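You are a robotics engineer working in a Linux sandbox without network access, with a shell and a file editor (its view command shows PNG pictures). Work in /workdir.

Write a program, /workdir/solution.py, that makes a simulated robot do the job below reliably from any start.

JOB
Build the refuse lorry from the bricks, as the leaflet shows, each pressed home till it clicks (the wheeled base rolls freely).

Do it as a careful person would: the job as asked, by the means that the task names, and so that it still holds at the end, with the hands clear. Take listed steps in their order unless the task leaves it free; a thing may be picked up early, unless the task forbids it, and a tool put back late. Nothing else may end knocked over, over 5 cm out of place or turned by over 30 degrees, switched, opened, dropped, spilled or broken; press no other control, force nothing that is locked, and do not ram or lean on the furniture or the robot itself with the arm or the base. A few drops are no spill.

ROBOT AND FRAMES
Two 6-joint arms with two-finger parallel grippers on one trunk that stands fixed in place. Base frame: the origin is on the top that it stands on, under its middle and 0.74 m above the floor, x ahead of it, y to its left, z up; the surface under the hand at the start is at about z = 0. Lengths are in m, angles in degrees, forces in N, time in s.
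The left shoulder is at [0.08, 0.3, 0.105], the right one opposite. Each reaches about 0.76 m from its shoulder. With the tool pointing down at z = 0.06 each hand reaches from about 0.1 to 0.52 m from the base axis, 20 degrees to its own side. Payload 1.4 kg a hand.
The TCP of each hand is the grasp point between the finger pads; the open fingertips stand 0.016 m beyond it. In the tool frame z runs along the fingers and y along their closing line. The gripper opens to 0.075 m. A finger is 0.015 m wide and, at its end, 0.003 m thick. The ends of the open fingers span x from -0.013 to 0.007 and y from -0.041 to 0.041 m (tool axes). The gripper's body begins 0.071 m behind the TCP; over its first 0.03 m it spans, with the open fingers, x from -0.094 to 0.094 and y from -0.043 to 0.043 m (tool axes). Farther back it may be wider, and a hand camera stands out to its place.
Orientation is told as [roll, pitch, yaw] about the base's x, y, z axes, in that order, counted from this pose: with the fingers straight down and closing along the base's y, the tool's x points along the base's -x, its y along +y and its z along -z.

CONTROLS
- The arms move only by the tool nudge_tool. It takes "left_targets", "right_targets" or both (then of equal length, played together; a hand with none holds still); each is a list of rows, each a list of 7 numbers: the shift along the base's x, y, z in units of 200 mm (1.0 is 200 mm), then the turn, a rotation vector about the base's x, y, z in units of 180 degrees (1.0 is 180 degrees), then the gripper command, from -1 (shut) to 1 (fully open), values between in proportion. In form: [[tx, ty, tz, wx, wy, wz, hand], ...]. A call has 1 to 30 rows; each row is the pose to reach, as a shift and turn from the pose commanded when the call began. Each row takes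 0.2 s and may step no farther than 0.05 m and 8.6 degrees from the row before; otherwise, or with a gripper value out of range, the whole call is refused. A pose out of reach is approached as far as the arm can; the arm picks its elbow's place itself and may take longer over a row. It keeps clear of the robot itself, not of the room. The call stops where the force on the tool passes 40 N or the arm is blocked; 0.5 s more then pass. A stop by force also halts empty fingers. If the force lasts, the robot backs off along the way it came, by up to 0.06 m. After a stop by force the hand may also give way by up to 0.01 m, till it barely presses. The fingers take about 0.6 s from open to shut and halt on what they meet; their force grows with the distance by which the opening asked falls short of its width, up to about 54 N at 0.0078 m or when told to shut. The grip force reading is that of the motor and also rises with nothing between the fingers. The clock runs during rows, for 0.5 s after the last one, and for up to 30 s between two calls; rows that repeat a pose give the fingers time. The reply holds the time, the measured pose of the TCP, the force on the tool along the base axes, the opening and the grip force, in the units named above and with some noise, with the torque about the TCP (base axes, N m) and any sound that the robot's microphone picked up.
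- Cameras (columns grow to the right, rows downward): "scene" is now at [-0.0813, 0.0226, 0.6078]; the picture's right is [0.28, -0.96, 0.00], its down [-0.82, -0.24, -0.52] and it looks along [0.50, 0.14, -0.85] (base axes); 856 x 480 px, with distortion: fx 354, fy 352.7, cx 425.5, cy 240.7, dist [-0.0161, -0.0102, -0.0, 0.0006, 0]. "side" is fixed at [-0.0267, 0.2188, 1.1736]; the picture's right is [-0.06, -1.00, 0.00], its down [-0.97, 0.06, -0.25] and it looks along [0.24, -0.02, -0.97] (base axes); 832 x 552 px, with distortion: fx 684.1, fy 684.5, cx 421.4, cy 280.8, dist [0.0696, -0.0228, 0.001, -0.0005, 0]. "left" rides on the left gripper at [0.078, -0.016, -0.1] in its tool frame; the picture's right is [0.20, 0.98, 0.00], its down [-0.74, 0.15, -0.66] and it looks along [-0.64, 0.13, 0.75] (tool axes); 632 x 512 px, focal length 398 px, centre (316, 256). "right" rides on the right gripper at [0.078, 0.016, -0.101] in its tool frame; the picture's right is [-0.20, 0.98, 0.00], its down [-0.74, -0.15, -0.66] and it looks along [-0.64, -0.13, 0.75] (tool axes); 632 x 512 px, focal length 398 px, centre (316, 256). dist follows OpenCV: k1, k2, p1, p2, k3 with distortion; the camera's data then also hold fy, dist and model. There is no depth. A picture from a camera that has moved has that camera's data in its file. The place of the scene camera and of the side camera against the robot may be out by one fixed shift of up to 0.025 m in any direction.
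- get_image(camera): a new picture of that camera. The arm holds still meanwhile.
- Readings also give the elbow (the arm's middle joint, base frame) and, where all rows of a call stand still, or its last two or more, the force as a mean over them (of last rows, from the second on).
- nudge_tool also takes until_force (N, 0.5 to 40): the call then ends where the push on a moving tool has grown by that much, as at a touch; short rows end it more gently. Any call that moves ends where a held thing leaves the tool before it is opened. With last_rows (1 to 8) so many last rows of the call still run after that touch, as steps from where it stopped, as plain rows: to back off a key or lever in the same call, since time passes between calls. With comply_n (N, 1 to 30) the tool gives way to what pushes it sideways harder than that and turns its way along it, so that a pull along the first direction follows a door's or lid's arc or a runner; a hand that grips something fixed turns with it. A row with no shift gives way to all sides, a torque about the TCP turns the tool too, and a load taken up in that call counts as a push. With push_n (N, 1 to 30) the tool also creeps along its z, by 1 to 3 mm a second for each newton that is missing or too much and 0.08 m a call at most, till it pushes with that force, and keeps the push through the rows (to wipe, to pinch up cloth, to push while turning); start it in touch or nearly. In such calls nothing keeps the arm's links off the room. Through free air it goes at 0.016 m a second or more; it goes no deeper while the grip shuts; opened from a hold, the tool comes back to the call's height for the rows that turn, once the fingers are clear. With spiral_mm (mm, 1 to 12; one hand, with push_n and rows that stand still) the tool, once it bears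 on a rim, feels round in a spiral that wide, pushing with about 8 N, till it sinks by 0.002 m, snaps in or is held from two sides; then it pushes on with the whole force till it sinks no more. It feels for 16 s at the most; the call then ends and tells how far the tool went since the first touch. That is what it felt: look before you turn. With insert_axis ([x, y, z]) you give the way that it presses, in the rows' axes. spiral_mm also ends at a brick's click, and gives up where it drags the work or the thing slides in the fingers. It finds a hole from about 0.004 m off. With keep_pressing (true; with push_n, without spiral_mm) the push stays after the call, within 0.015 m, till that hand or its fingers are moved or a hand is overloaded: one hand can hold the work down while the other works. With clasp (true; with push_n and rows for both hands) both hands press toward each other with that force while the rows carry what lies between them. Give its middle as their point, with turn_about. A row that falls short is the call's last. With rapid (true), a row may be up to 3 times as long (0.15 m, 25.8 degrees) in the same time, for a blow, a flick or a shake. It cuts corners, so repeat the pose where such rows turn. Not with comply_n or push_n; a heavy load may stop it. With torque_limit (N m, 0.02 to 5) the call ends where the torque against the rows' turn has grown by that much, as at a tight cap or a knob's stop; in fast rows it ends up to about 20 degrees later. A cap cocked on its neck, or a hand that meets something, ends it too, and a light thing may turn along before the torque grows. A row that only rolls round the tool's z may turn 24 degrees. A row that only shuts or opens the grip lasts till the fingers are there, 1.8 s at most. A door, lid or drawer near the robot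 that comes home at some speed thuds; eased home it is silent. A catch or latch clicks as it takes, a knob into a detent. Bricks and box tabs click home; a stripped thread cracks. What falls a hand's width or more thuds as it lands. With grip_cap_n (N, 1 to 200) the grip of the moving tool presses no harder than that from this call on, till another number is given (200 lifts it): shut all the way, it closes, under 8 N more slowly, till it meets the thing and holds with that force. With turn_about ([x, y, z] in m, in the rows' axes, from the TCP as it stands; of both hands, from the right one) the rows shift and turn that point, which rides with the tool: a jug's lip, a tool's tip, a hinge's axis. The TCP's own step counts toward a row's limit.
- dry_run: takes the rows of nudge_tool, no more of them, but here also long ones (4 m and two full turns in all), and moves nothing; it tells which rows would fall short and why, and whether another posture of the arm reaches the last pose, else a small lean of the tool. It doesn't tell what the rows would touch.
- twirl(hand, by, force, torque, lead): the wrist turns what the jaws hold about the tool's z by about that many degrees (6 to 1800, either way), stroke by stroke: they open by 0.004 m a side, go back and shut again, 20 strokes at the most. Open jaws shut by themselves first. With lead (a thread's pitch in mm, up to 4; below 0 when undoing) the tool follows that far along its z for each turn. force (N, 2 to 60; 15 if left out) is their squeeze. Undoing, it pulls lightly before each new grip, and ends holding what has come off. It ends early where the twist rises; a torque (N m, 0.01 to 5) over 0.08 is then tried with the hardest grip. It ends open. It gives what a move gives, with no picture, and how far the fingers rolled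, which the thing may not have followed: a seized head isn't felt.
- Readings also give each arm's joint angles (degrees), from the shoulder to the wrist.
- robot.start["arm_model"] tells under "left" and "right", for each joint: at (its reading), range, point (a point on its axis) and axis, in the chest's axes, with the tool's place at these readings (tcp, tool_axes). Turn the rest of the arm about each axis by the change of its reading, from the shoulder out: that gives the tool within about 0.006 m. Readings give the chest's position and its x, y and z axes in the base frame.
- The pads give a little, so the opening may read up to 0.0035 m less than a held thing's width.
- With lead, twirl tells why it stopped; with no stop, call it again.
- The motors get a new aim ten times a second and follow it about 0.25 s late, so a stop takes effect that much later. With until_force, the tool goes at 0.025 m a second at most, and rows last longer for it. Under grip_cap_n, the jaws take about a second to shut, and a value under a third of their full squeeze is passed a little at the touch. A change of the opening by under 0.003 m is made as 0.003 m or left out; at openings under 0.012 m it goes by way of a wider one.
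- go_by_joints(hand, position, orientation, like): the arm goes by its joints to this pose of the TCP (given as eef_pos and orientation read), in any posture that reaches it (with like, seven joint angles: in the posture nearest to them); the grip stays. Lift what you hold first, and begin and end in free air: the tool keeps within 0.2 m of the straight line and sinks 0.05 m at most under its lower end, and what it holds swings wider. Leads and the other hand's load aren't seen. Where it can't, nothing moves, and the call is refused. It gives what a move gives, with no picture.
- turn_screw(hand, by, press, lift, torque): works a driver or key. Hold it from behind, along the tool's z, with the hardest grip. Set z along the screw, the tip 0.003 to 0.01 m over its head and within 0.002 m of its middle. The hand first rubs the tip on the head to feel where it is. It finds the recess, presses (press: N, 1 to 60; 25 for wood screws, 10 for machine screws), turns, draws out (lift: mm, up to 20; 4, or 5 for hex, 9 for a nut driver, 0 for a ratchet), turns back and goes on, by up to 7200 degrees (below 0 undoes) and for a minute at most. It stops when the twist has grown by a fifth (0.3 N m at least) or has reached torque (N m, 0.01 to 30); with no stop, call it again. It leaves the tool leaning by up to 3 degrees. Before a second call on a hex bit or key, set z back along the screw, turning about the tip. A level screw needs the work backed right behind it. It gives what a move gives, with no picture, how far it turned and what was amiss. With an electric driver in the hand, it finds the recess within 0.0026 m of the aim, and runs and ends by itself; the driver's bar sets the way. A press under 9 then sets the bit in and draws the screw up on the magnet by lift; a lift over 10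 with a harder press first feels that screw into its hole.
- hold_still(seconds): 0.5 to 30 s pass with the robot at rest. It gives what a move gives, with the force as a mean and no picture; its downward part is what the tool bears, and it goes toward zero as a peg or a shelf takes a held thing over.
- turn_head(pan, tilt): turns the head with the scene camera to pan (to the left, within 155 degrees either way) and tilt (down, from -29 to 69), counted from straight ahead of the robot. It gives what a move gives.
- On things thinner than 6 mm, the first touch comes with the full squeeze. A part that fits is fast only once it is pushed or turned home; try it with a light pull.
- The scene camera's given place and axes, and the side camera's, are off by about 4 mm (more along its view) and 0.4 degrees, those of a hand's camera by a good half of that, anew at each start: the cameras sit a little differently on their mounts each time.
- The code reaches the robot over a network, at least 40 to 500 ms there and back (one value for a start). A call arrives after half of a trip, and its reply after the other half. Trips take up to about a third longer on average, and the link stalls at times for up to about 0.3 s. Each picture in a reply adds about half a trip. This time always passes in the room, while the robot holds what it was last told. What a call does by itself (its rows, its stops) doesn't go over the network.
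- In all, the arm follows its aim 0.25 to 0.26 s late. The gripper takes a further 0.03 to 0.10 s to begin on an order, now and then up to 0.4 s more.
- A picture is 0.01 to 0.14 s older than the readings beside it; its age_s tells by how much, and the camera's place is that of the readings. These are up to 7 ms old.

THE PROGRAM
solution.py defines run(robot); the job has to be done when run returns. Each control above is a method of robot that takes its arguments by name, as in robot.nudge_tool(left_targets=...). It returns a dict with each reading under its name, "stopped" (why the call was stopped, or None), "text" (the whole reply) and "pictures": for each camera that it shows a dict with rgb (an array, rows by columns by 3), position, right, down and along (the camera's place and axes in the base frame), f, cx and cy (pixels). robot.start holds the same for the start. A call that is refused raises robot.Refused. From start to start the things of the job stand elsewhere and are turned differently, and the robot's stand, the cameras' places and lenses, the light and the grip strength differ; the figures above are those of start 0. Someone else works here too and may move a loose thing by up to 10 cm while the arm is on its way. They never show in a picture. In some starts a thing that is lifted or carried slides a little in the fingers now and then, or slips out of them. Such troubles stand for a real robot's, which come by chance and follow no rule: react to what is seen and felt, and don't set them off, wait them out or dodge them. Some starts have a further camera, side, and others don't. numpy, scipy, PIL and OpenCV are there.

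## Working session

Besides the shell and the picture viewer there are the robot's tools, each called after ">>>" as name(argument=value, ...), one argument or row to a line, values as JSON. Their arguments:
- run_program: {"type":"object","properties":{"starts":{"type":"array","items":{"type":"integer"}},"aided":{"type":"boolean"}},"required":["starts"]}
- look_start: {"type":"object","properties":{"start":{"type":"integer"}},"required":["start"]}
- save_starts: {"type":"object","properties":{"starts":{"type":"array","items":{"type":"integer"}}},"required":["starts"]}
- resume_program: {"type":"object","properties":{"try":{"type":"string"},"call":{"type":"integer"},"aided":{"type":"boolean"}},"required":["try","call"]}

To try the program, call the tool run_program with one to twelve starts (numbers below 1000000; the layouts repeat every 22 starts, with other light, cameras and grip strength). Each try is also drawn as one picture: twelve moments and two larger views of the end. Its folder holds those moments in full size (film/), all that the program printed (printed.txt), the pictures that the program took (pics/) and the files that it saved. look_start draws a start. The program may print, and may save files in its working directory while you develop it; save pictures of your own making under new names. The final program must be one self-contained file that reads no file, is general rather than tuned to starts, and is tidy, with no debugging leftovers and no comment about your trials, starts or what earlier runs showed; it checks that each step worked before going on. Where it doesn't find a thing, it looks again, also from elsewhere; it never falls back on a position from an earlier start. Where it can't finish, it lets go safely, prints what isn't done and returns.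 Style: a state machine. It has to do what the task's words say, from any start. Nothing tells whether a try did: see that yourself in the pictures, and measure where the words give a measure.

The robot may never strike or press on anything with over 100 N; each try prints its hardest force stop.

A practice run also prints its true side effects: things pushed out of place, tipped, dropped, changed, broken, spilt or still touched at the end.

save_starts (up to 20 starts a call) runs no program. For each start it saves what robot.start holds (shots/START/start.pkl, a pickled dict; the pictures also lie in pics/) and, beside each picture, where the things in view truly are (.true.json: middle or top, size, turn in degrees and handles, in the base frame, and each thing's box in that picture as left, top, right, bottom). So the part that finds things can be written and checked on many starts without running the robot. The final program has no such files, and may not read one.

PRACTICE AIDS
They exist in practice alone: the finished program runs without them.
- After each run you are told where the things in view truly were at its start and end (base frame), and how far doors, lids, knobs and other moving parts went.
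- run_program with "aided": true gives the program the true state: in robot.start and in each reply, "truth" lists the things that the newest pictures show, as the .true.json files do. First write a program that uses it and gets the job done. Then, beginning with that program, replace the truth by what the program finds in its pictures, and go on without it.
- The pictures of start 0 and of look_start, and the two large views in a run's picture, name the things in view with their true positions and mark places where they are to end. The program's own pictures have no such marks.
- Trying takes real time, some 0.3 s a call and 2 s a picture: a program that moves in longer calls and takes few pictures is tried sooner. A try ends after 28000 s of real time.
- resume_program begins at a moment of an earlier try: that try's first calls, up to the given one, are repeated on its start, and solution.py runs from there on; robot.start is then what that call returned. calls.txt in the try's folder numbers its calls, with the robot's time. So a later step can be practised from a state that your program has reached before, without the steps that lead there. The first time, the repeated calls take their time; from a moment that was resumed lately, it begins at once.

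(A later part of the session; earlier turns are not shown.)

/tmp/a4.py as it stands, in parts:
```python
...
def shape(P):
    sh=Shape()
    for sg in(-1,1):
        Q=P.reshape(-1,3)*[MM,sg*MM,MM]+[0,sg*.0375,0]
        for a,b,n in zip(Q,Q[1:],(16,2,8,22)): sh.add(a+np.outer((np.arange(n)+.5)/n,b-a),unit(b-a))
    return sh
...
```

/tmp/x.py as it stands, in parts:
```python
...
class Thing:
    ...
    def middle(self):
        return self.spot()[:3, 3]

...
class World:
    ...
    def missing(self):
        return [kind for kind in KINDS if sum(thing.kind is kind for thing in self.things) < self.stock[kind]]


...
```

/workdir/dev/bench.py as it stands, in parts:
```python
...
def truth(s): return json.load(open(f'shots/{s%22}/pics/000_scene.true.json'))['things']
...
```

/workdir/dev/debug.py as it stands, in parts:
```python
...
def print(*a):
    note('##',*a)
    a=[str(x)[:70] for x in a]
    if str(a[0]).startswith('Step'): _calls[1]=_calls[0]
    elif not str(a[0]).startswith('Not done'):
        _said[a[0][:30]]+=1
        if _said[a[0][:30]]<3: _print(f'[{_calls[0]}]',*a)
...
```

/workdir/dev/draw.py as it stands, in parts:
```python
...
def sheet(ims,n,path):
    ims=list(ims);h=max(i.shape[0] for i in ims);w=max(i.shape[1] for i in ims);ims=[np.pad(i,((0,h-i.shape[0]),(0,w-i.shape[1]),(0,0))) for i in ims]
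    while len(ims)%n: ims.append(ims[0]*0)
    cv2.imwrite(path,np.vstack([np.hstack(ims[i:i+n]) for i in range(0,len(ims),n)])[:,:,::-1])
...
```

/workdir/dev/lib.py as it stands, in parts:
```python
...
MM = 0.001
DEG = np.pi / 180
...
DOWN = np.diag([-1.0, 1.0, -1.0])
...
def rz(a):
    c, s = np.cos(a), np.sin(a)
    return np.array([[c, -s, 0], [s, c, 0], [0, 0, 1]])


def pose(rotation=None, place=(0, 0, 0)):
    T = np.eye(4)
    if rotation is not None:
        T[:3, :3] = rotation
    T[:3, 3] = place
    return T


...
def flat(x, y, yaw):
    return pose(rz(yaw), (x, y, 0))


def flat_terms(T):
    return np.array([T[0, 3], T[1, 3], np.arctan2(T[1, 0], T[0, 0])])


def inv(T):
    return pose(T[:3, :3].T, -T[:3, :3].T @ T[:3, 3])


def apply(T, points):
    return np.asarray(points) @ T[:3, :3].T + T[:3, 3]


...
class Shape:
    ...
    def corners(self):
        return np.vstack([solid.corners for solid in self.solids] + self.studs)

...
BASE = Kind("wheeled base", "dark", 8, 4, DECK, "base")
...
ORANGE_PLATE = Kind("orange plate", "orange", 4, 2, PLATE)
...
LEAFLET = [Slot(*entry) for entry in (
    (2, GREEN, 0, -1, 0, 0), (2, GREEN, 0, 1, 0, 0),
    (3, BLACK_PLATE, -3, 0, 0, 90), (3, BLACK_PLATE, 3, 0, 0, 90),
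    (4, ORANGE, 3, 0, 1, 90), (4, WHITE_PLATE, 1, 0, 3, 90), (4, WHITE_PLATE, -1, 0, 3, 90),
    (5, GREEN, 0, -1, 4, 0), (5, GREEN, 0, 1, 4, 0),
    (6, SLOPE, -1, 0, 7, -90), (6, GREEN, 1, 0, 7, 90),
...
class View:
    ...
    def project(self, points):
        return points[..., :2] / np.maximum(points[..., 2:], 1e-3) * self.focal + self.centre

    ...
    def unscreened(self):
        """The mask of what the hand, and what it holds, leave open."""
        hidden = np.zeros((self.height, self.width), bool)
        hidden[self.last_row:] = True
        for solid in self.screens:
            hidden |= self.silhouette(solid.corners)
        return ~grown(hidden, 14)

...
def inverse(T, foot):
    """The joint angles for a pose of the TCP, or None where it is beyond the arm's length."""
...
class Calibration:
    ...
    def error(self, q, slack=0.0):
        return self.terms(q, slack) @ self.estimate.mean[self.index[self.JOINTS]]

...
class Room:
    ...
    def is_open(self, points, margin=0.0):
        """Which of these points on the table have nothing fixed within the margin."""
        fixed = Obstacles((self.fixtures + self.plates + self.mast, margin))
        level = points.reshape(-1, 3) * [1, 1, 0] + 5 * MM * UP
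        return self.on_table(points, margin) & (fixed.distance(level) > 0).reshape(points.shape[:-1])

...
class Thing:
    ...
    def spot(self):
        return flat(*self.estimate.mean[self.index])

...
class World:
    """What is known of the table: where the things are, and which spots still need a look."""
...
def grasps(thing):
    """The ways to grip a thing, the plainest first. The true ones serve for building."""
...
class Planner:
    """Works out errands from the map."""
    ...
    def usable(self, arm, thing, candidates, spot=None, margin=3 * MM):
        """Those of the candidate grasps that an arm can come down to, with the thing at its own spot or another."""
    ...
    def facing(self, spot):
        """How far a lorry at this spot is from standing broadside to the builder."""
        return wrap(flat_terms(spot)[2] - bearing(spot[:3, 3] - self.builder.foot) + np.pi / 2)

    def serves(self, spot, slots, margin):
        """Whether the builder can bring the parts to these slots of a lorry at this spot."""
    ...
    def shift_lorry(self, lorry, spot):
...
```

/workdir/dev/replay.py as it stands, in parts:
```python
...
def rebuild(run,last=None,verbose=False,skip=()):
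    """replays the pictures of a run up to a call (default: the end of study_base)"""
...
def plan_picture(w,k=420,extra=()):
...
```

```bash
cd /workdir; grep -rl "heard" runs/*/notes.txt runs/*/printed.txt runs/*/calls.txt 2>/dev/null | head; grep -h "heard" runs/*/notes.txt | head; ls runs | tail -30; head -c 600 runs/030_start17/calls.txt; cat dev/resumed.py; cat runs/030_start17/pics/010_*.json | head -c 700
```

```text
runs/030_start10/notes.txt
runs/030_start17/notes.txt
[469] !! nudge_tool ['t: 812.0', "left joints allow a turn about the tool's z of: [50.0, -200.0]", 'heard: thud', 'stopped in row 14 (left hand): the held thing left the tool; the commanded pose is now the measured one']
[206] !! nudge_tool ['t: 435.9', "left joints allow a turn about the tool's z of: [120.0, -120.0]", 'heard: click', 'stops so far: 1, the hardest at 40 N', 'stopped in row 18 (left hand): the force on the tool passed its limit at 40 N (the readings are from after the stop); the commanded pose is now the measured one']
024_start1
024_start12
025_start9
026_start9
027_start0
027_start12
027_start9
028_start10
028_start12
028_start2
028_start4
028_start5
028_start6
028_start7
028_start9
029_start9
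030_start1
030_start10
030_start11
030_start13
030_start14
030_start15
030_start16
030_start17
030_start2
030_start21
030_start6
030_start9
031_start17
032_start11
1 5.1 s nudge_tool
2 10.3 s nudge_tool
3 12.4 s turn_head
4 12.6 s get_image
5 14.5 s turn_head
6 14.8 s get_image
7 16.7 s turn_head
8 16.9 s get_image
9 25.1 s nudge_tool
10 25.4 s get_image
11 29.8 s nudge_tool
12 30.1 s get_image
13 36.3 s nudge_tool
14 37.9 s nudge_tool
15 38.1 s get_image
16 45.1 s nudge_tool
17 45.4 s get_image
18 48.6 s nudge_tool
19 48.8 s get_image
20 55.4 s nudge_tool
21 55.6 s get_image
22 60.9 s nudge_tool
23 61.1 s get_image
24 64.6 s nudge_tool
25 64.9 s get_image
26 70.0 s nudge_tool
27 70.3 s get_image
28 77.4 s nudge_tool
29 79.6 s nudge_tool
30 79.9 s get_imimport pickle
np.set_printoptions(precision=2,suppress=True,linewidth=200,legacy='1.25')
def note(*a): pass
def show(T): return np.r_[T[:3,3]/MM,rotvec(T[:3,:3])/DEG].round(1)
def resumed_arm(robot,side,grip=-1):
    r=robot.hold_still(seconds=0.5);p=robot.get_image(camera=side)
    class Rb:
        start=dict(r,pictures=p['pictures'],arm_model={side:{'point':[[0.06,0.3 if side=='left' else -0.3,0]]}})
        def __getattr__(s,n): return getattr(robot,n)
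    a=Arm(Rb(),side,World());a.grip=grip;a.world.estimate.mean[:]=0
    return a
{"position": [-0.0954, 0.0646, 0.6179], "right": [0.7075, -0.7067, 0.0], "down": [-0.5565, -0.5571, -0.6164], "along": [0.4356, 0.4361, -0.7874], "f": 340.3, "cx": 425.5, "cy": 240.7, "fy": 339.0, "dist": [-0.0161, -0.0102, -0.0, 0.0006, 0], "model": "radial", "age_s": 0.03}
```

```bash
cd /workdir; grep -n "heard" -B12 -A4 runs/030_start17/notes.txt | cut -c1-220 | head -40; cat dev/brief.sh; cat dev/hard.py
```

```text
82-[193] poised [ 2.1 -0.5  0.3  0.3  0.3 -0.1]
83-[193] trimmed [ 2.1 -0.5  0.3  0.3  0.3 -0.1]
84-[194] down [ 1.7 -0.6 -0.2  0.3  0.4 -0.3] [-0.5 -0.1  0.2]
85-[194] > grip 21
86-[197] held 0.0627 0.84 [-0.1  2.3 -0.   0.4  0.2  0.1]
87-[197] > bring 21
88-[200] > lower 21
89-[202] > align 21
90-[203]   align [ 2.37  0.02 -0.02] h 4.2 [ 1.  -0.1] (0.83, 0.83, 0.76)
91-[204]     flick [ 0.54  0.   -0.  ] [0.36 0.05 0.14] [0.92 1.15 1.11]
92-[205]   align [ 0.12  0.05 -0.02] h 4.5 [ 0.5 -0.1] (0.85, 0.84, 0.75)
93-[205] > press 21
94:[206] !! nudge_tool ['t: 435.9', "left joints allow a turn about the tool's z of: [120.0, -120.0]", 'heard: click', 'stops so far: 1, the hardest at 40 N', 'stopped in row 18 (left hand): the force on the tool passed 
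95-[209]   hard [-0.  -0.  -0.4 -0.5 -0.2  0. ] [0.6 0.5 1.9] [ 0.1 -0.8 -0.1] (0.84, 0.79, 0.61)
96-[209] > release 21
97-[211] > inspect 21
98-[213]   inspect 0.85 [0.83, 0.19, 0.14] 254 True
#!/bin/bash
# condensed notes: dev/brief.sh run [from call] [to call]
awk -v a=${2:-0} -v b=${3:-99999} '{n=substr($1,2)+0} n>=a&&n<=b' $1/notes.txt | grep -v "^\[[0-9]*\] > \(decide\|descend\|inspect\|grip\|bring\|lower\|align\|press\|release\|put_down\)" | grep -v "poised\|trimmed\|flick\|Not done" | awk '/align/{n++; last=$0; next} {if(n){print "   (" n " aligns)", last; n=0}; print}' | cut -c1-150
import sys,re,glob,numpy as np
np.set_printoptions(precision=1,suppress=True,linewidth=200)
rows={}
for f in sum([glob.glob(f'runs/{r}_start*/notes.txt') for r in sys.argv[1:]],[]):
    k=0;n=0;tries=0
    for l in open(f):
        if '  align' in l: n+=1
        if '  hard' in l:
            v=np.array(re.search(r'hard \[([^\]]*)\]',l)[1].split(),float);rows.setdefault(k,[]).append((v,n));n=0
        if '## Step' in l: k+=1;n=0
for k in sorted(rows):
    V=np.array([v for v,n in rows[k]]);ok=V[:,2]<1.8
    print(k,'ok',ok.sum(),'miss',(~ok).sum(),'aligns',np.mean([n for v,n in rows[k]]).round(1),'mean',V[ok].mean(0),'sd',V[ok].std(0))
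```

```bash
cd /workdir; cat dev/replay.py; cat dev/bench.py; cat dev/pics.py; cat dev/ed.py; cat dev/build.py
```

```text
import sys,os;sys.path.insert(0,os.path.dirname(__file__));from pics import *
import time,re
class Cam:
    def __init__(s,p): s.p=p
    def get_image(s,camera): return {'pictures':{camera:s.p}}
def start_of(run):
    f=run+'/start.pkl'
    if os.path.exists(f): return pickle.load(open(f,'rb'))
    return pickle.load(open(f"shots/{int(run.split('start')[1])}/start.pkl",'rb'))
def rebuild(run,last=None,verbose=False,skip=()):
    """replays the pictures of a run up to a call (default: the end of study_base)"""
    class Rb: start=start_of(run)
    if last is None: last=int(re.search(r'\[(\d+)\] > decide',open(run+'/notes.txt').read())[1])
    w=World();L,R=Arm(Rb,'left',w),Arm(Rb,'right',w);L.other,R.other=R,L;A=dict(left=L,right=R);P=pics(run)
    w.room=Room([View(load(P[n])) for n in sorted(P) if 'scene' in P[n]][:3],[L.foot,R.foot]);w.unseen=1.0*w.room.is_open(w.cells,8*MM);views={}
    for n in sorted(P):
        side=P[n].split('_')[-1][:-4]
        if n>last or side not in A or n in skip: continue
        a=A[side];a.robot=Cam(load(P[n]));v=a.look();old=set(w.things);w.survey(v);views[n]=v
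        if verbose: print(n,side,(a.q/DEG).round(),'+',[t.kind.name for t in w.things if t not in old],'-',[t.kind.name for t in old if t not in w.things])
    w.room.register(w.things)
    return w,L,R,views
def truth(s):
    return json.load(open(f'shots/{s%22}/pics/000_scene.true.json'))['things']
def plan_picture(w,k=420,extra=()):
    X,Y=np.meshgrid(np.arange(0.85,-0.2,-1/k),np.arange(0.95,-0.8,-1/k),indexing='ij');P=np.dstack([X,Y,0*X]);im=np.zeros(X.shape+(3,),np.uint8)
    for v in w.room.views:
        x=np.dstack([v.sample(v.rgb[...,c],P) for c in range(3)]);im=np.where(x.sum(2,keepdims=True)>0,x,im).astype(np.uint8)
    px=lambda p:(np.c_[(0.95-p[:,1])*k,(0.85-p[:,0])*k]).astype(np.int32)
    for s in w.room.fixtures+w.room.plates: cv2.polylines(im,[cv2.convexHull(px(s.corners))],True,(255,0,0),1)
    for t in w.things:
        for s in t.bulk(): cv2.polylines(im,[cv2.convexHull(px(s.corners))],True,(255,0,255),1)
    return im
if __name__=='__main__':
    ims=[]
    for path in sys.argv[1:]:
        w,L,R,views=rebuild(path);s=int(re.search(r'start(\d+)',path)[1]);E=[]
        for t in truth(s):
            x=min(w.things,key=lambda x:np.linalg.norm(x.middle()[:2]-t['centre'][:2]));e=(x.middle()[:2]-t['centre'][:2])/MM;E.append(np.linalg.norm(e))
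            if E[-1]>6: print('  ',t['name'],x.kind.name,e)
        print(path,len(w.things),'err',np.mean(E).round(1),np.max(E).round(1))
        for a in(L,R):
            i=a.calibration.index;m=w.estimate.mean[i];sd=np.sqrt(np.diag(w.estimate.covariance))[i]
            print('  ',m[:9]/DEG,'shift',m[15:18]/MM,'lean',m[18:20]/DEG,'+-',sd[18:20]/DEG,'mount',m[20:23]/MM,'+-',sd[20:23]/MM)
        ims.append(plan_picture(w))
    sheet(ims,2,'dev/t.png')
"""Kinematic bench: runs the real Job logic with perfect sight on recorded and random layouts."""
import sys,os,time,pickle,json;sys.path.insert(0,os.path.dirname(__file__))
import lib;from lib import *
LOG=[]
lib.note=lambda *a:None;lib.show=lambda T:0;lib.print=lambda *a:LOG.append(' '.join(map(str,a)))
START=pickle.load(open('shots/0/start.pkl','rb'))
NAMES={'dark grey wheeled base':BASE,'green two-by-four brick':GREEN,'black two-by-four building plate':BLACK_PLATE,'orange two-by-four brick':ORANGE,'white two-by-four building plate':WHITE_PLATE,'green two-by-four sloped brick':SLOPE,'orange one-by-four brick':ORANGE_SLIM,'white one-by-four window frame':WINDOW,'grey two-by-four building tile':GREY_TILE}
def truth(s): return json.load(open(f'shots/{s%22}/pics/000_scene.true.json'))['things']
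class Rb:
    start=START
    class Refused(Exception): pass
ROOMS=pickle.load(open('dev/rooms.pkl','rb'))
def make_room(n,feet):
    low,high,mid,yaw=ROOMS[n];xc=high[0]-0.395;yc=(low[1]+high[1])/2
    class R(Room):
        def measure(s):
            s.frame=np.eye(4);s.low=np.array([xc-.402,yc-0.602,0]);s.high=np.array([xc+.402,yc+0.602,0])
            half=s.LEAFLET_WIDTH/2+.01;side=[(-.01,0),(s.LEAFLET_DEPTH-.01,s.LEAFLET_HEIGHT),(.3,s.LEAFLET_HEIGHT),(.3,0)]
            s.fixtures=s.walls()+[Solid([(x,y,z) for x,z in side for y in(-half,half)]).moved(shift(mid[0]+.015,mid[1]))];s.doubt=8*MM
    return R([],feet),xc,yc
def layout(seed):
    rng=np.random.default_rng(seed);room,xc,yc=make_room(seed%22,[np.array([.06,.3,.105]),np.array([.06,-.3,.105])])
    if seed<22: L=[(NAMES[t['name']],flat(*t['centre'][:2],t['yaw']*DEG)) for t in truth(seed)]
    else: L=[(BASE,flat(xc+rng.uniform(-.03,.08),yc+rng.uniform(-.06,.07),rng.uniform(0,6.3)))]
    need=Counter([s.kind for s in LEAFLET])-Counter(k for k,_ in L);c=L[0][1][:2,3]
    for k in need.elements():
        while True:
            a=rng.uniform(0,6.3);p=np.r_[c+rng.triangular(.1,.3,.58)*np.array([np.cos(a),np.sin(a)]),0];T=flat(*p[:2],rng.uniform(0,6.3))
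            if p[0]<xc-.3 or np.linalg.norm(p)<.09 or not room.on_table(p,.055) or not room.is_open(p[None],.025)[0] or not room.is_open(apply(T,k.shape.corners()),.004).all(): continue
            if min(np.linalg.norm(p[:2]-f[:2]) for f in room.feet)<.09 or np.linalg.norm(p[:2]-c)<.12: continue
            if min(np.linalg.norm(p-x[:3,3]) for _,x in L)>.078: break
        L.append((k,T))
    return room,L
class V: load=Fit(np.eye(4),score=1)
def b_send(s,aims,may_stop=False): s.calls+=1+len(aims)//30
def b_follow(s,path,press=0):
    balls=hand_balls(s.gap,s.side);room=s.world.room;ob=Obstacles((room.fixtures,0),(room.mast+s.other.bulk(),0))
    for q in path[::2]+path[-1:]:
        c=ob.clearances(np.r_[np.c_[apply(s.calibration.tool(q),balls[:,:3]),balls[:,3]],link_balls(*s.calibration.chain(q)[:2])])
        s.world.least=min(s.world.least,c.min())
    s.q=s.aim=path[-1];s.calls+=1+len(path)//30
def b_permits(s,path):
    b=hand_balls(OPENING,s.side)
    for q in path:
        pts,_,T=chain(q,s.foot);h=np.c_[apply(T,b[:,:3]),b[:,3]]
        if s.elbow_room(pts,h)<46*MM or (np.linalg.norm(h[:,:2],axis=1)-h[:,3]).min()<40*MM: return False
    return True
def b_gap(s,gap):
    s.ask_gap(gap);s.calls+=1;e=s.job.errand
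    s.gap=gap if gap else max(e.grasp.width-1.5*MM,0)
def b_look(s,background=None): s.calls+=1;return V
Arm.send,Arm.follow,Arm.permits,Arm.set_gap,Arm.look=b_send,b_follow,b_permits,b_gap,b_look
Arm.ask_gap=lambda s,g:setattr(s,'gap',g);Arm.settle=lambda s:None;Arm.flick=lambda s,c:None
World.survey=lambda s,v:None;Room.register=lambda s,t:None
class J(Job):
    def view_room(s): return s.study_base
    def search(s): return s.decide
    def confirm(s,arm,thing): arm.calls+=1;return 0.0
    def sight_both(s,*a,**k): return inv(s.lorry.place())@s.errand.arm.tool()@s.errand.arm.load.seat
    def grip(s):
        e=s.errand;e.arm.q=e.arm.readings(e.thing.spot()@e.grasp.tool);s.moves.append((e.arm.side[0],e.thing.kind.name,e.spot is None,s.world.wary>0));return Job.grip(s)
    def drag(s):
        s.drags+=1;return Job.drag(s)
    def put_down(s):
        e=s.errand;r=Job.put_down(s)
        if e.thing not in s.world.things:
            R=(e.spot@e.grasp.rest)[:3,:3]
            best=max(((np.trace((rz(a)@x[:3,:3]@rz(b)).T@R),a,x) for x in [np.eye(4)]+e.thing.kind.tumbles() for a in np.arange(0,360,3)*DEG for b in np.arange(0,6.2,e.thing.kind.period)),key=lambda z:z[0])
            s.world.things.append(Thing(s.world.estimate,e.thing.kind,flat(*e.spot[:2,3],best[1])@best[2],best[2]))
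        return r
    def align(s):
        s.errand.arm.follow([s.errand.arm.readings(s.tool_at(0))]);s.errand.arm.calls+=12;return s.release
    def inspect(s):
        slot=s.to_do[0];s.lorry.shape=s.lorry.shape.joined(slot.kind.shape,slot.pose);s.world.stock[slot.kind]-=1;s.to_do.pop(0);s.setbacks=s.errands=s.presses=0;return s.decide
    def finish(s):
        for a in s.arms: a.park()
def setup(seed):
    room,L=layout(seed);j=J(Rb);w=j.world;w.room=room;w.least=1;j.moves=[];j.drags=0;w.looks=seed
    w.estimate.mean[:]=0
    for a in j.arms: a.q=a.aim=PARKED.copy();a.calls=0;a.job=j
    w.things=[Thing(w.estimate,k,T) for k,T in L]
    if os.environ.get('TUMBLE'):
        rng=np.random.default_rng(seed)
        for i in rng.choice(np.arange(1,21),3,replace=False):
            t=w.things[i];r=t.kind.tumbles();r=r[rng.integers(len(r))];w.things[i]=Thing(w.estimate,t.kind,t.spot()@r,r)
    return j
def one(seed,prepare=None):
    LOG.clear();t=time.time();j=setup(seed)
    if prepare: prepare(j)
    j.run();msgs=Counter(l for l in LOG if not l.startswith('Not done'))
    where=[(flat_terms(x.spot())*[1,1,1/DEG]).round(2).tolist()+[round(x.lean()/DEG)] for x in j.world.things if j.to_do and x.kind is j.to_do[0].kind]
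    return seed,len(j.to_do),(len(j.moves),j.drags),sum(not m[3] for m in j.moves),sum(a.calls for a in j.arms),round(j.world.least/MM),round(time.time()-t),dict(msgs),where,None if j.planner.site is None else flat_terms(j.planner.site).round(2).tolist()
if __name__=='__main__':
    from multiprocessing import Pool
    a,b=int(sys.argv[1]),int(sys.argv[2]);R=[]
    for r in Pool(2).imap(one,range(a,b)):
        R.append(r)
        if r[1] or r[7] or len(sys.argv)>3: print(*r,flush=True)
    print('failed',sum(r[1]>0 for r in R),'of',len(R),'moves',np.mean([r[2] for r in R],0).round(2),'tight',sum(r[3] for r in R),'calls',np.mean([r[4] for r in R]).round(),'least',min(r[5] for r in R),'time',np.mean([r[6] for r in R]).round())
import sys,os;sys.path.insert(0,os.path.dirname(__file__));from draw import *
def pics(run):
    """call number -> picture path"""
    calls=[l.split() for l in open(run+'/calls.txt') if l[0].isdigit()]
    nums=[int(c[0]) for c in calls if c[3]=='get_image']
    fs=sorted(glob.glob(run+'/pics/*.png'),key=lambda f:int(os.path.basename(f).split('_')[0]))
    fs=[f for f in fs if not os.path.basename(f).startswith('000_')]
    return dict(zip(nums[::-1],fs[::-1]))
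def readings(run,f):
    side=f.split('_')[-1][:-4];S=pickle.load(open(f"shots/{int(run.split('start')[1])%22}/start.pkl",'rb'))
    foot=np.r_[S['arm_model'][side]['point'][0][:2],S['chest position'][2]]
    roll,pitch,yaw=np.array(S[side+'_orientation'])*DEG
    mount=inv(pose(rz(yaw)@ry(pitch)@rx(roll)@DOWN,S[side+'_eef_pos']))@camera_pose(S['pictures'][side])
    return inverse(camera_pose(load(f))@inv(mount),foot)
if __name__=='__main__':
    # pics.py run first last [step] [cols] [scale]: contact sheet of the pictures of these calls
    run=sys.argv[1];P=pics(run);a=[float(x) for x in sys.argv[2:]]+[None]*3;ims=[]
    for n in [n for n in sorted(P) if a[0]<=n<=a[1]][::int(a[2] or 1)]:
        im=cv2.imread(P[n])[:,:,::-1].copy();s=a[4] or 1;im=cv2.resize((255*(im/255.)**0.8).astype(np.uint8),None,fx=s,fy=s,interpolation=cv2.INTER_AREA)
        cv2.putText(im,str(n),(5,20),0,0.7,(255,0,0),2);ims.append(im)
    sheet(ims,int(a[3] or 3),'dev/t.png')
def sub(f,a,b):
    f='dev/src/'+f if '/' not in f else f
    s=open(f).read();assert s.count(a)==1,(f,a,s.count(a));open(f,'w').write(s.replace(a,b))
def between_(f,a,b,new):
    """replace from the start of a up to (not including) b"""
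    f='dev/src/'+f if '/' not in f else f
    s=open(f).read();assert s.count(a)==1,(f,a,s.count(a));i=s.index(a);j=s.index(b,i+1) if b else len(s);open(f,'w').write(s[:i]+new+s[j:])
import sys,glob,os
here=os.path.dirname(os.path.abspath(__file__))
upto=int(os.environ.get('UPTO',99))
files=[f for f in sorted(glob.glob(here+'/src/[0-9][0-9]_*.py')) if int(os.path.basename(f)[:2])<=upto]
text=''.join(open(f).read() for f in files)
open(here+'/lib.py','w').write(text)
text=text.rstrip('\n')+'\n'+''.join('\n\n'+open(f).read() for f in sys.argv[1:])
open(os.environ.get('OUT',here+'/../solution.py'),'w').write(text)
```

```bash
cd /workdir; for r in 1 9 16 14; do echo == $r; grep -v "^\[[0-9]*\] > decide" runs/030_start$r/notes.txt | cut -c1-150 | head -14; ls runs/030_start$r; done
```

```text
== 1
[0] > view_room 0
[8] > search 2
[143] ## search: not found: white plate
[143] > recover 17
[143] > search 17
[271] ## search: not found: white plate
[271] > recover 30
[271] > search 30
calls.txt
film
film.png
notes.txt
pics
printed.txt
solution.py
start.pkl
== 9
[0] > view_room 0
[8] > search 2
[78] search: the left arm has no free way
[158] ## search: not found: orange plate
[158] > recover 18
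[158] > search 18
[169] search: the left arm has no free way
calls.txt
film
film.png
notes.txt
pics
printed.txt
solution.py
start.pkl
== 16
[0] > view_room 0
[8] > search 2
[80] search: the left arm has no free way
[150] ## search: not found: green sloped brick, window frame
[150] > recover 17
[150] > search 17
calls.txt
film
film.png
notes.txt
pics
printed.txt
solution.py
start.pkl
== 14
[0] > view_room 0
[8] > search 2
[71] > study_base 9
[82] > prepare_site 12
[82] ## prepare_site: there is no place to build the lorry
[82] > recover 15
[82] > search 15
[82] > prepare_site 15
[82] ## prepare_site: there is no place to build the lorry
[82] > recover 18
[82] > search 18
[82] > prepare_site 18
[82] ## prepare_site: there is no place to build the lorry
[82] > recover 21
calls.txt
film
film.png
map.pkl
notes.txt
pics
printed.txt
solution.py
start.pkl
```

```bash
cd /workdir; OUT=/tmp/x.py python3 dev/build.py; cat > /tmp/k.py <<'E'
import sys;sys.path.insert(0,'/workdir/dev');from replay import *
ims=[]
for s,last in((1,140),(9,155),(16,148),(14,82)):
    w,L,R,views=rebuild(f'runs/030_start{s}',last);print(s,[k.name for k in w.missing()])
    im=plan_picture(w,400)
    k=400;px=lambda p:(np.c_[(0.95-p[:,1])*k,(0.85-p[:,0])*k]).astype(np.int32)
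    for p in px(w.cells[w.unseen>0.4]): cv2.circle(im,tuple(map(int,p)),1,(0,0,255),-1)
    ims.append(im)
    for t in truth(s):
        if min(np.linalg.norm(x.middle()[:2]-t['centre'][:2]) for x in w.things)>.02: print('  missing',t['name'],t['centre'],t['yaw'])
sheet(ims,2,'dev/t.png')
E
python3 /tmp/k.py
```

```text
1 ['white plate']
  missing white two-by-four building plate [0.66, 0.659, 0.005] 67.0
9 []
16 ['green sloped brick', 'window frame']
  missing green two-by-four sloped brick [0.06, -0.084, 0.012] 118.0
  missing white one-by-four window frame [0.108, 0.399, 0.021] 78.0
14 []
```

View /workdir/dev/t.png

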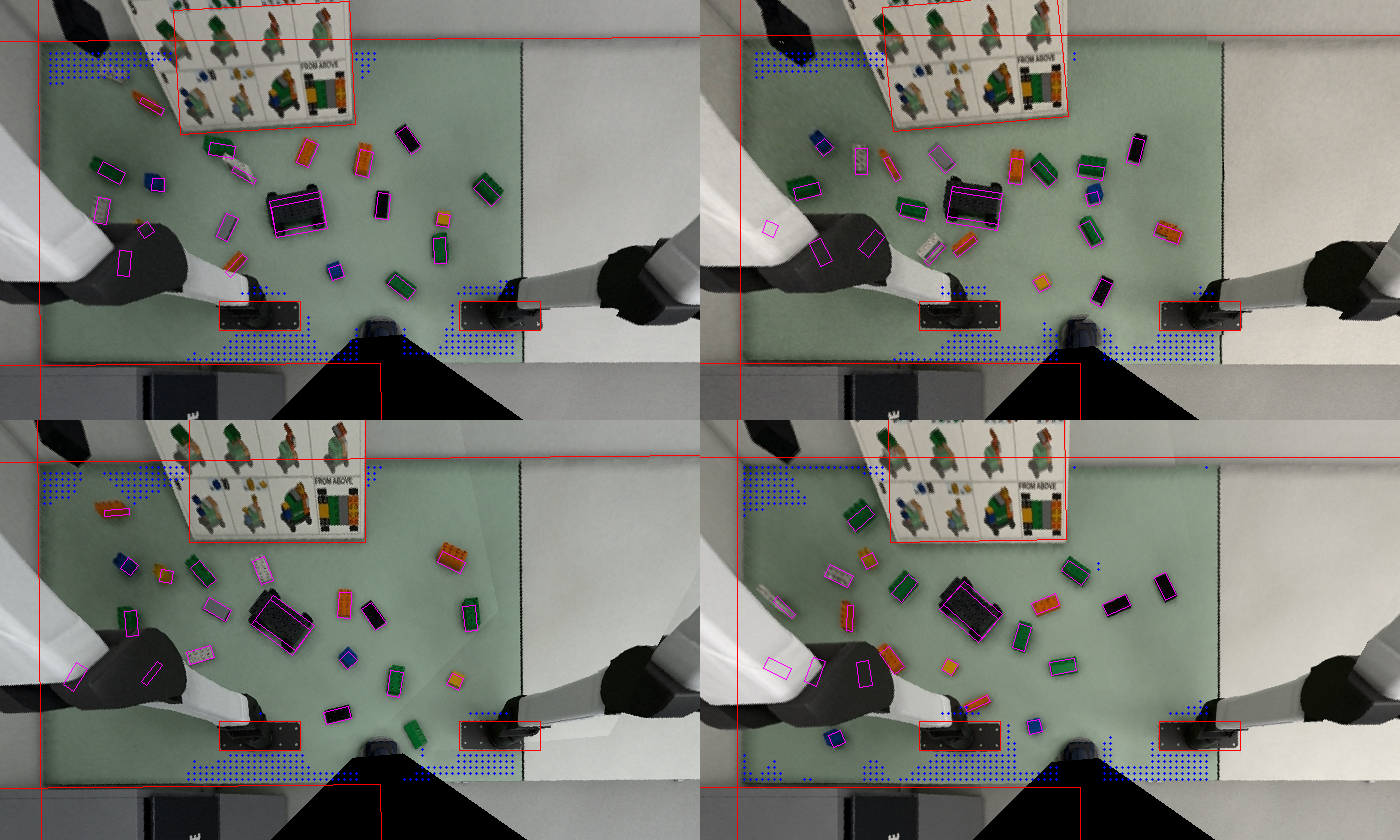

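```bash
cd /workdir; cat > /tmp/k.py <<'E'
import sys;sys.path.insert(0,'/workdir/dev');from replay import *
ims=[]
for s,last,pts in((9,155,None),(16,148,[(0.06,-0.084,0.01),(0.108,0.399,0.02)])):
    w,L,R,views=rebuild(f'runs/030_start{s}',last)
    if pts is None:
        pts=[t.middle() for t in w.things if t.kind is ORANGE_PLATE];print(pts,[t.last_seen for t in w.things if t.kind is ORANGE_PLATE],[ (t['name'],t['centre']) for t in truth(s) if 'orange' in t['name']])
    for p in pts:
        c=0
        for n,v in views.items():
            loc=apply(inv(v.camera),np.array(p));u=v.project(loc)
            if loc[2]>0 and 0<u[0]<v.width and 0<u[1]<v.last_row and np.linalg.norm(loc)<0.42:
                print(s,p,n,u.round(),np.linalg.norm(loc).round(2),v.unscreened[int(u[1]),int(u[0])]);c+=1
                if c<5:
                    im=v.rgb.copy();cv2.circle(im,tuple(u.astype(int).tolist()),60,(255,0,0),1);cv2.putText(im,f'{s}:{n}',(5,30),0,1,(255,0,0),2);ims.append(cv2.resize(im,None,fx=.55,fy=.55,interpolation=cv2.INTER_AREA))
sheet(ims,4,'dev/t.png')
E
python3 /tmp/k.py
```

```text
[array([ 0.26, -0.22,  0.  ])] [57] [('orange two-by-four brick', [0.42, 0.158, 0.012]), ('orange one-by-four brick', [0.425, 0.469, 0.012]), ('orange one-by-four brick', [0.232, 0.286, 0.012])]
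9 [ 0.26 -0.22  0.  ] 37 [439. 138.] 0.3 True
9 [ 0.26 -0.22  0.  ] 44 [179.  11.] 0.26 True
9 [ 0.26 -0.22  0.  ] 107 [221.  27.] 0.26 True
9 [ 0.26 -0.22  0.  ] 111 [130. 178.] 0.3 True
9 [ 0.26 -0.22  0.  ] 118 [227. 237.] 0.35 False
9 [ 0.26 -0.22  0.  ] 155 [ 73. 167.] 0.32 True
16 (0.06, -0.084, 0.01) 42 [455. 185.] 0.31 False
16 (0.06, -0.084, 0.01) 52 [607. 113.] 0.28 True
16 (0.06, -0.084, 0.01) 89 [347. 252.] 0.38 True
16 (0.06, -0.084, 0.01) 115 [490. 221.] 0.35 True
16 (0.06, -0.084, 0.01) 145 [613. 110.] 0.3 True
16 (0.108, 0.399, 0.02) 10 [573. 195.] 0.32 True
16 (0.108, 0.399, 0.02) 12 [597. 279.] 0.4 True
16 (0.108, 0.399, 0.02) 33 [624. 117.] 0.3 True
16 (0.108, 0.399, 0.02) 68 [584. 154.] 0.3 True
16 (0.108, 0.399, 0.02) 102 [557. 220.] 0.34 True
16 (0.108, 0.399, 0.02) 104 [630. 281.] 0.41 True
```

View /workdir/dev/t.png

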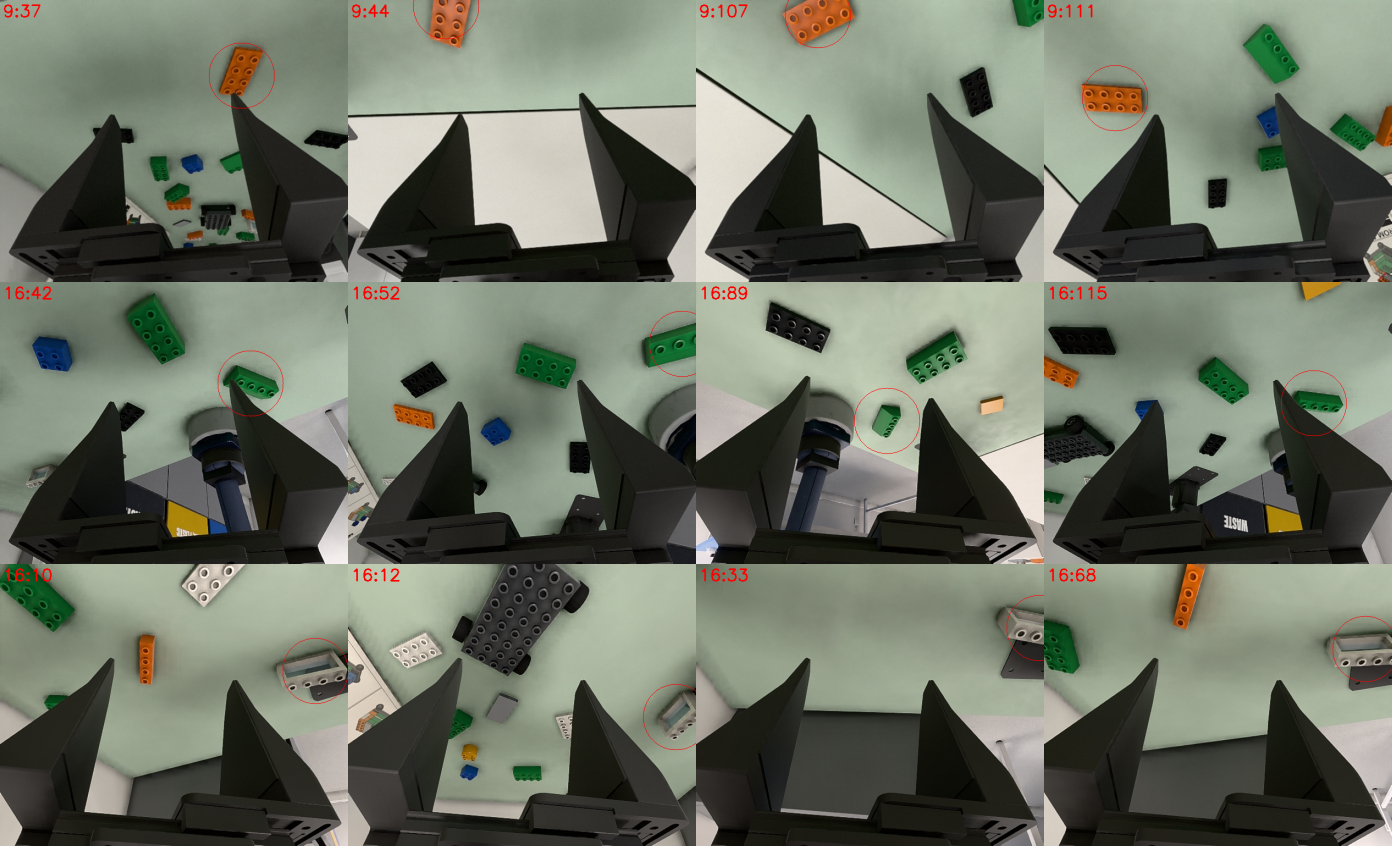

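```bash
cd /workdir; cat > /tmp/k.py <<'E'
import sys;sys.path.insert(0,'/workdir/dev');from replay import *
import lib
g=World.guess
def guess(s,view,blob,usable,kind,rest):
    f=g(s,view,blob,usable,kind,rest)
    p=(view.camera@f.seen)[:3,3]
    if any(np.linalg.norm(p[:2]-x)<.04 for x in PTS): print('     guess',kind.name,round(f.score,2),f.count,round(f.share,2),p.round(3))
    return f
World.guess=guess
for s,last,PTS in((9,120,[(0.26,-0.22)]),(16,148,[(0.06,-0.084),(0.108,0.399)])):
    import io,contextlib
    b=io.StringIO()
    with contextlib.redirect_stdout(b): w,L,R,views=rebuild(f'runs/030_start{s}',last,True)
    Ls=b.getvalue().split('\n')
    for i,l in enumerate(Ls):
        if 'guess' in l or (i and 'guess' in Ls[i-1]) or (s==9 and ('orange 2x4' in l or 'orange pl' in l)): print(l[:170])
    for a in(L,R):
        i=a.calibration.index;m=w.estimate.mean[i];print('  ',m[:9]/DEG,'shift',m[15:18]/MM,'lean',m[18:20]/DEG,'mount',m[20:23]/MM)
E
python3 /tmp/k.py
```

```text
16 left [-45.  20. -18. -13.  -1.  -0.] + ['green sloped brick', 'green 2x4 brick', 'green 2x4 brick', 'orange 2x4 brick', 'blue 2x2 brick'] - []
     guess orange 2x4 brick 0.54 384 0.93 [ 0.27 -0.23 -0.01]
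     guess orange 1x4 brick 0.0 0 0.0 [ 0.27 -0.24 -0.  ]
     guess orange plate 0.55 360 0.92 [ 0.27 -0.23 -0.  ]
37 right [  3.  -4.  12. -13.  10.  87.] + [] - []
     guess orange 2x4 brick 0.56 328 0.78 [ 0.26 -0.24 -0.01]
     guess orange 1x4 brick 0.0 0 0.0 [ 0.27 -0.23  0.  ]
     guess orange plate 0.85 244 0.62 [ 0.27 -0.22  0.  ]
44 right [ 12.  -4.  12. -12. -10. -86.] + [] - []
     guess orange 2x4 brick 0.0 0 0.0 [ 0.27 -0.22  0.  ]
     guess orange 1x4 brick 0.0 0 0.0 [ 0.27 -0.22  0.  ]
     guess orange plate 0.86 271 0.73 [ 0.27 -0.22  0.  ]
107 right [  4.   5.   6. -12.  11. -33.] + [] - []
     guess orange 2x4 brick 0.54 417 1.0 [ 0.26 -0.22 -0.  ]
     guess orange 1x4 brick 0.0 0 0.0 [ 0.26 -0.22  0.  ]
     guess orange plate 0.88 393 1.0 [ 0.26 -0.22  0.  ]
111 right [ 33.   5.   5. -12.  11. -33.] + ['orange plate'] - []
   [-0.55  1.45  0.47  3.11  0.16 -0.41 -0.    0.03 -0.79] shift [14.86  3.22 -1.23] lean [ 0.15 -1.42] mount [-2.82 -0.33 -0.87]
   [ 0.01  0.88 -0.73  1.06  0.84 -1.57  0.   -0.01 -0.2 ] shift [ 1.84 -4.23  0.42] lean [-0.24 -0.53] mount [ 2.36  2.59 -1.5 ]
     guess white plate 0.0 0 0.0 [ 0.11  0.41 -0.  ]
     guess window frame 0.0 0 0.0 [ 0.13  0.41 -0.  ]
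     guess grey tile 0.0 0 0.0 [ 0.11  0.41 -0.  ]
     guess white plate 0.0 0 0.0 [ 0.07  0.41 -0.  ]
     guess window frame 0.0 0 0.0 [ 0.09  0.41 -0.  ]
     guess grey tile 0.0 0 0.0 [ 0.07  0.41 -0.  ]
10 left [ 48.  -4.  12. -13.  10.  87.] + ['green 2x4 brick', 'orange 1x4 brick'] - []
     guess white plate 0.0 0 0.0 [ 0.11  0.41 -0.  ]
     guess window frame 0.0 0 0.0 [ 0.11  0.42 -0.  ]
     guess grey tile 0.0 0 0.0 [ 0.1   0.41 -0.  ]
33 left [ 78.  -5.  11. -12.  11.  87.] + [] - []
     guess green 2x4 brick 0.0 0 0.0 [ 0.05 -0.1   0.  ]
     guess green sloped brick 0.0 0 0.0 [ 0.05 -0.1   0.  ]
42 right [ 63.  -4.  11. -13.  11.  87.] + [] - []
     guess green 2x4 brick 0.0 0 0.0 [ 0.07 -0.08  0.  ]
     guess green sloped brick 0.53 240 0.67 [ 0.06 -0.08  0.  ]
52 right [ 72.   4.   5. -12. -10.  33.] + [] - []
     guess white plate 0.0 0 0.0 [ 0.11  0.4  -0.  ]
     guess window frame 0.0 0 0.0 [ 0.12  0.41 -0.  ]
     guess grey tile 0.0 0 0.0 [ 0.11  0.4  -0.  ]
     guess white plate 0.0 0 0.0 [ 0.09  0.41 -0.  ]
     guess window frame 0.0 0 0.0 [ 0.1   0.42 -0.  ]
     guess grey tile 0.0 0 0.0 [ 0.09  0.41 -0.  ]
68 left [ 63.  -4.  12. -12.  10.  87.] + [] - []
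     guess white plate 0.0 0 0.0 [ 0.11  0.41 -0.  ]
     guess window frame 0.0 0 0.0 [ 0.12  0.4  -0.  ]
     guess grey tile 0.0 0 0.0 [ 0.11  0.41 -0.  ]
102 left [ 32.  -4.  11. -12.  10.  87.] + [] - []
     guess green 2x4 brick 0.0 0 0.0 [ 0.05 -0.1   0.  ]
     guess green sloped brick 0.52 301 0.9 [ 0.06 -0.1   0.  ]
115 right [ 48.  -4.  12. -12.  10.  87.] + [] - []
     guess green 2x4 brick 0.0 0 0.0 [ 0.07 -0.08  0.  ]
     guess green sloped brick 0.92 201 0.56 [ 0.06 -0.08  0.  ]
145 right [ 78.   8.  -3. -18.  10.  87.] + [] - []
   [ 0.81  0.67  0.67  0.81 -3.5  -0.81  0.1   0.04 -0.55] shift [6.2  6.75 1.94] lean [ 0.27 -0.77] mount [0.05 2.74 0.05]
   [-0.14  0.72  0.63  0.74  0.15  2.24  0.02  0.01 -0.3 ] shift [5.35 1.15 0.92] lean [-0.1  -0.84] mount [ 1.38  0.91 -2.86]
```

```bash
cd /workdir; cat > /tmp/k.py <<'E'
import sys;sys.path.insert(0,'/workdir/dev');from replay import *
w,L,R,views=rebuild('runs/030_start14',82)
lorry=[t for t in w.things if t.kind is BASE][0];P=Planner(w,L);print(flat_terms(lorry.spot()),P.facing(lorry.spot())/DEG)
i=L.calibration.index;m=w.estimate.mean[i];print('  ',m[:9]/DEG,'shift',m[15:18]/MM,'lean',m[18:20]/DEG,'mount',m[20:23]/MM)
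G=list(P.usable(L,lorry,grasps(lorry)));print(len(G))
foot=L.foot
for swing in range(-90,91,12):
    print(swing,[(int(w.room.is_open(apply(s,BASE.shape.corners()),30*MM).all()),int(P.serves(s,LEAFLET,10*MM)),int(P.serves(s,LEAFLET,4*MM)),int(P.shift_lorry(lorry,s) is not None)) for s in [flat(*(foot+rz(swing*DEG)@[r,0,0])[:2],(swing-90)*DEG) for r in(.28,.3,.32,.34)]])
E
python3 /tmp/k.py
```

```text
[0.37 0.27 0.85] 143.85412019713507
   [-0.02  0.78  0.27 -3.2   0.44  1.15  0.35 -0.14 -0.46] shift [-12.32   1.07   0.03] lean [-0.39 -1.17] mount [-0.01  1.22 -3.89]
29
-90 [(0, 0, 0, 0), (0, 0, 0, 0), (0, 0, 0, 0), (0, 0, 0, 0)]
-78 [(0, 0, 0, 0), (0, 0, 0, 0), (0, 0, 0, 0), (0, 0, 0, 0)]
-66 [(1, 0, 0, 1), (1, 0, 0, 1), (1, 0, 0, 1), (1, 0, 0, 1)]
-54 [(1, 0, 0, 1), (1, 0, 1, 1), (1, 0, 0, 1), (1, 0, 0, 1)]
-42 [(1, 0, 1, 1), (1, 0, 1, 1), (1, 0, 0, 1), (1, 0, 0, 1)]
-30 [(1, 0, 1, 1), (1, 0, 1, 1), (1, 0, 0, 1), (1, 0, 0, 1)]
-18 [(1, 0, 1, 1), (1, 0, 1, 1), (1, 0, 0, 1), (1, 0, 0, 1)]
-6 [(1, 0, 1, 1), (1, 0, 1, 1), (1, 0, 0, 1), (1, 0, 0, 1)]
6 [(1, 0, 1, 1), (1, 0, 1, 1), (1, 0, 0, 1), (1, 0, 0, 1)]
18 [(1, 0, 1, 1), (1, 0, 1, 1), (1, 0, 0, 1), (1, 0, 0, 1)]
30 [(1, 0, 1, 1), (1, 0, 1, 1), (1, 0, 0, 1), (1, 0, 0, 1)]
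42 [(1, 0, 1, 1), (1, 0, 1, 1), (1, 0, 0, 1), (1, 0, 0, 1)]
54 [(1, 0, 1, 1), (1, 0, 1, 1), (1, 0, 0, 1), (1, 0, 0, 1)]
66 [(1, 0, 1, 1), (1, 0, 1, 1), (1, 0, 0, 1), (1, 0, 0, 1)]
78 [(1, 0, 1, 1), (1, 0, 1, 1), (1, 0, 0, 1), (1, 0, 0, 1)]
90 [(1, 0, 0, 1), (1, 0, 0, 1), (1, 0, 0, 1), (1, 0, 0, 1)]
```

```bash
cd /workdir; cat > /tmp/k.py <<'E'
import sys;sys.path.insert(0,'/workdir/dev');from lib import *
import glob,pickle
np.set_printoptions(precision=1,suppress=True,linewidth=200)
foot=np.array([.06,.3,.105])
for z in(.125,.136,.145):
    print(z,[round(inverse(pose(rz(np.pi/2)@DOWN,foot*[1,1,0]+[r,-0.048,z]),foot)[3]/DEG,1) for r in (.2,.22,.24,.26,.28,.3,.32,.34,.36)],[round(inverse(pose(rz(np.pi/2)@DOWN,foot*[1,1,0]+[r,0.0,z]),foot)[3]/DEG,1) for r in (.2,.24,.28,.32,.36)])
from replay import *
for r in sorted(glob.glob('runs/030_start*')+glob.glob('runs/028_start*')):
    try: w,L,R,v=rebuild(r)
    except Exception as e: continue
    q=np.array([0,10,-2,-8,0,90])*DEG
    print(r,(L.calibration.error(q)[1:4].sum()+w.estimate.mean[L.calibration.index[19]])/DEG,(R.calibration.error(q)[1:4].sum()+w.estimate.mean[R.calibration.index[19]])/DEG)
E
python3 /tmp/k.py
```

```text
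0.125 [np.float64(-12.3), np.float64(-13.4), np.float64(-14.2), np.float64(-14.5), np.float64(-14.6), np.float64(-14.3), np.float64(-13.6), np.float64(-12.6), np.float64(-11.2)] [np.float64(-12.6), np.float64(-14.3), np.float64(-14.5), np.float64(-13.5), np.float64(-10.9)]
0.136 [np.float64(-9.9), np.float64(-10.9), np.float64(-11.7), np.float64(-12.0), np.float64(-12.1), np.float64(-11.8), np.float64(-11.1), np.float64(-10.1), np.float64(-8.6)] [np.float64(-10.1), np.float64(-11.8), np.float64(-12.0), np.float64(-11.0), np.float64(-8.4)]
0.145 [np.float64(-7.8), np.float64(-8.9), np.float64(-9.6), np.float64(-10.0), np.float64(-10.0), np.float64(-9.7), np.float64(-9.0), np.float64(-8.0), np.float64(-6.5)] [np.float64(-8.1), np.float64(-9.7), np.float64(-10.0), np.float64(-8.9), np.float64(-6.2)]
runs/028_start12 -6.334839322591136 3.580520256920092
runs/028_start2 2.2051477477784003 1.3034376968130756
runs/028_start4 -0.32364075724580027 0.9743937685093471
runs/028_start5 -2.1647185118680645 -0.8
runs/028_start6 -1.7735254233771147 1.2975977534624732
runs/028_start7 0.659414084544018 -0.35488493908578317
runs/028_start9 3.6932493899743224 0.7154761518152994
runs/030_start10 4.019348414065536 -1.2539311003051556
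runs/030_start11 2.1555756119267464 1.5711499073268689
runs/030_start13 2.9992984548159494 2.954722364764267
runs/030_start14 -3.4013225537565406 -1.0688309936939753
runs/030_start15 -1.0077049501305584 -1.5335261794224357
runs/030_start17 -1.6672617663203235 0.7548359288585114
runs/030_start2 2.1838761132126905 1.3414331957293995
runs/030_start21 3.2671114633672835 1.0181978870573274
runs/030_start6 -1.7452043413920024 1.427767943864352
```

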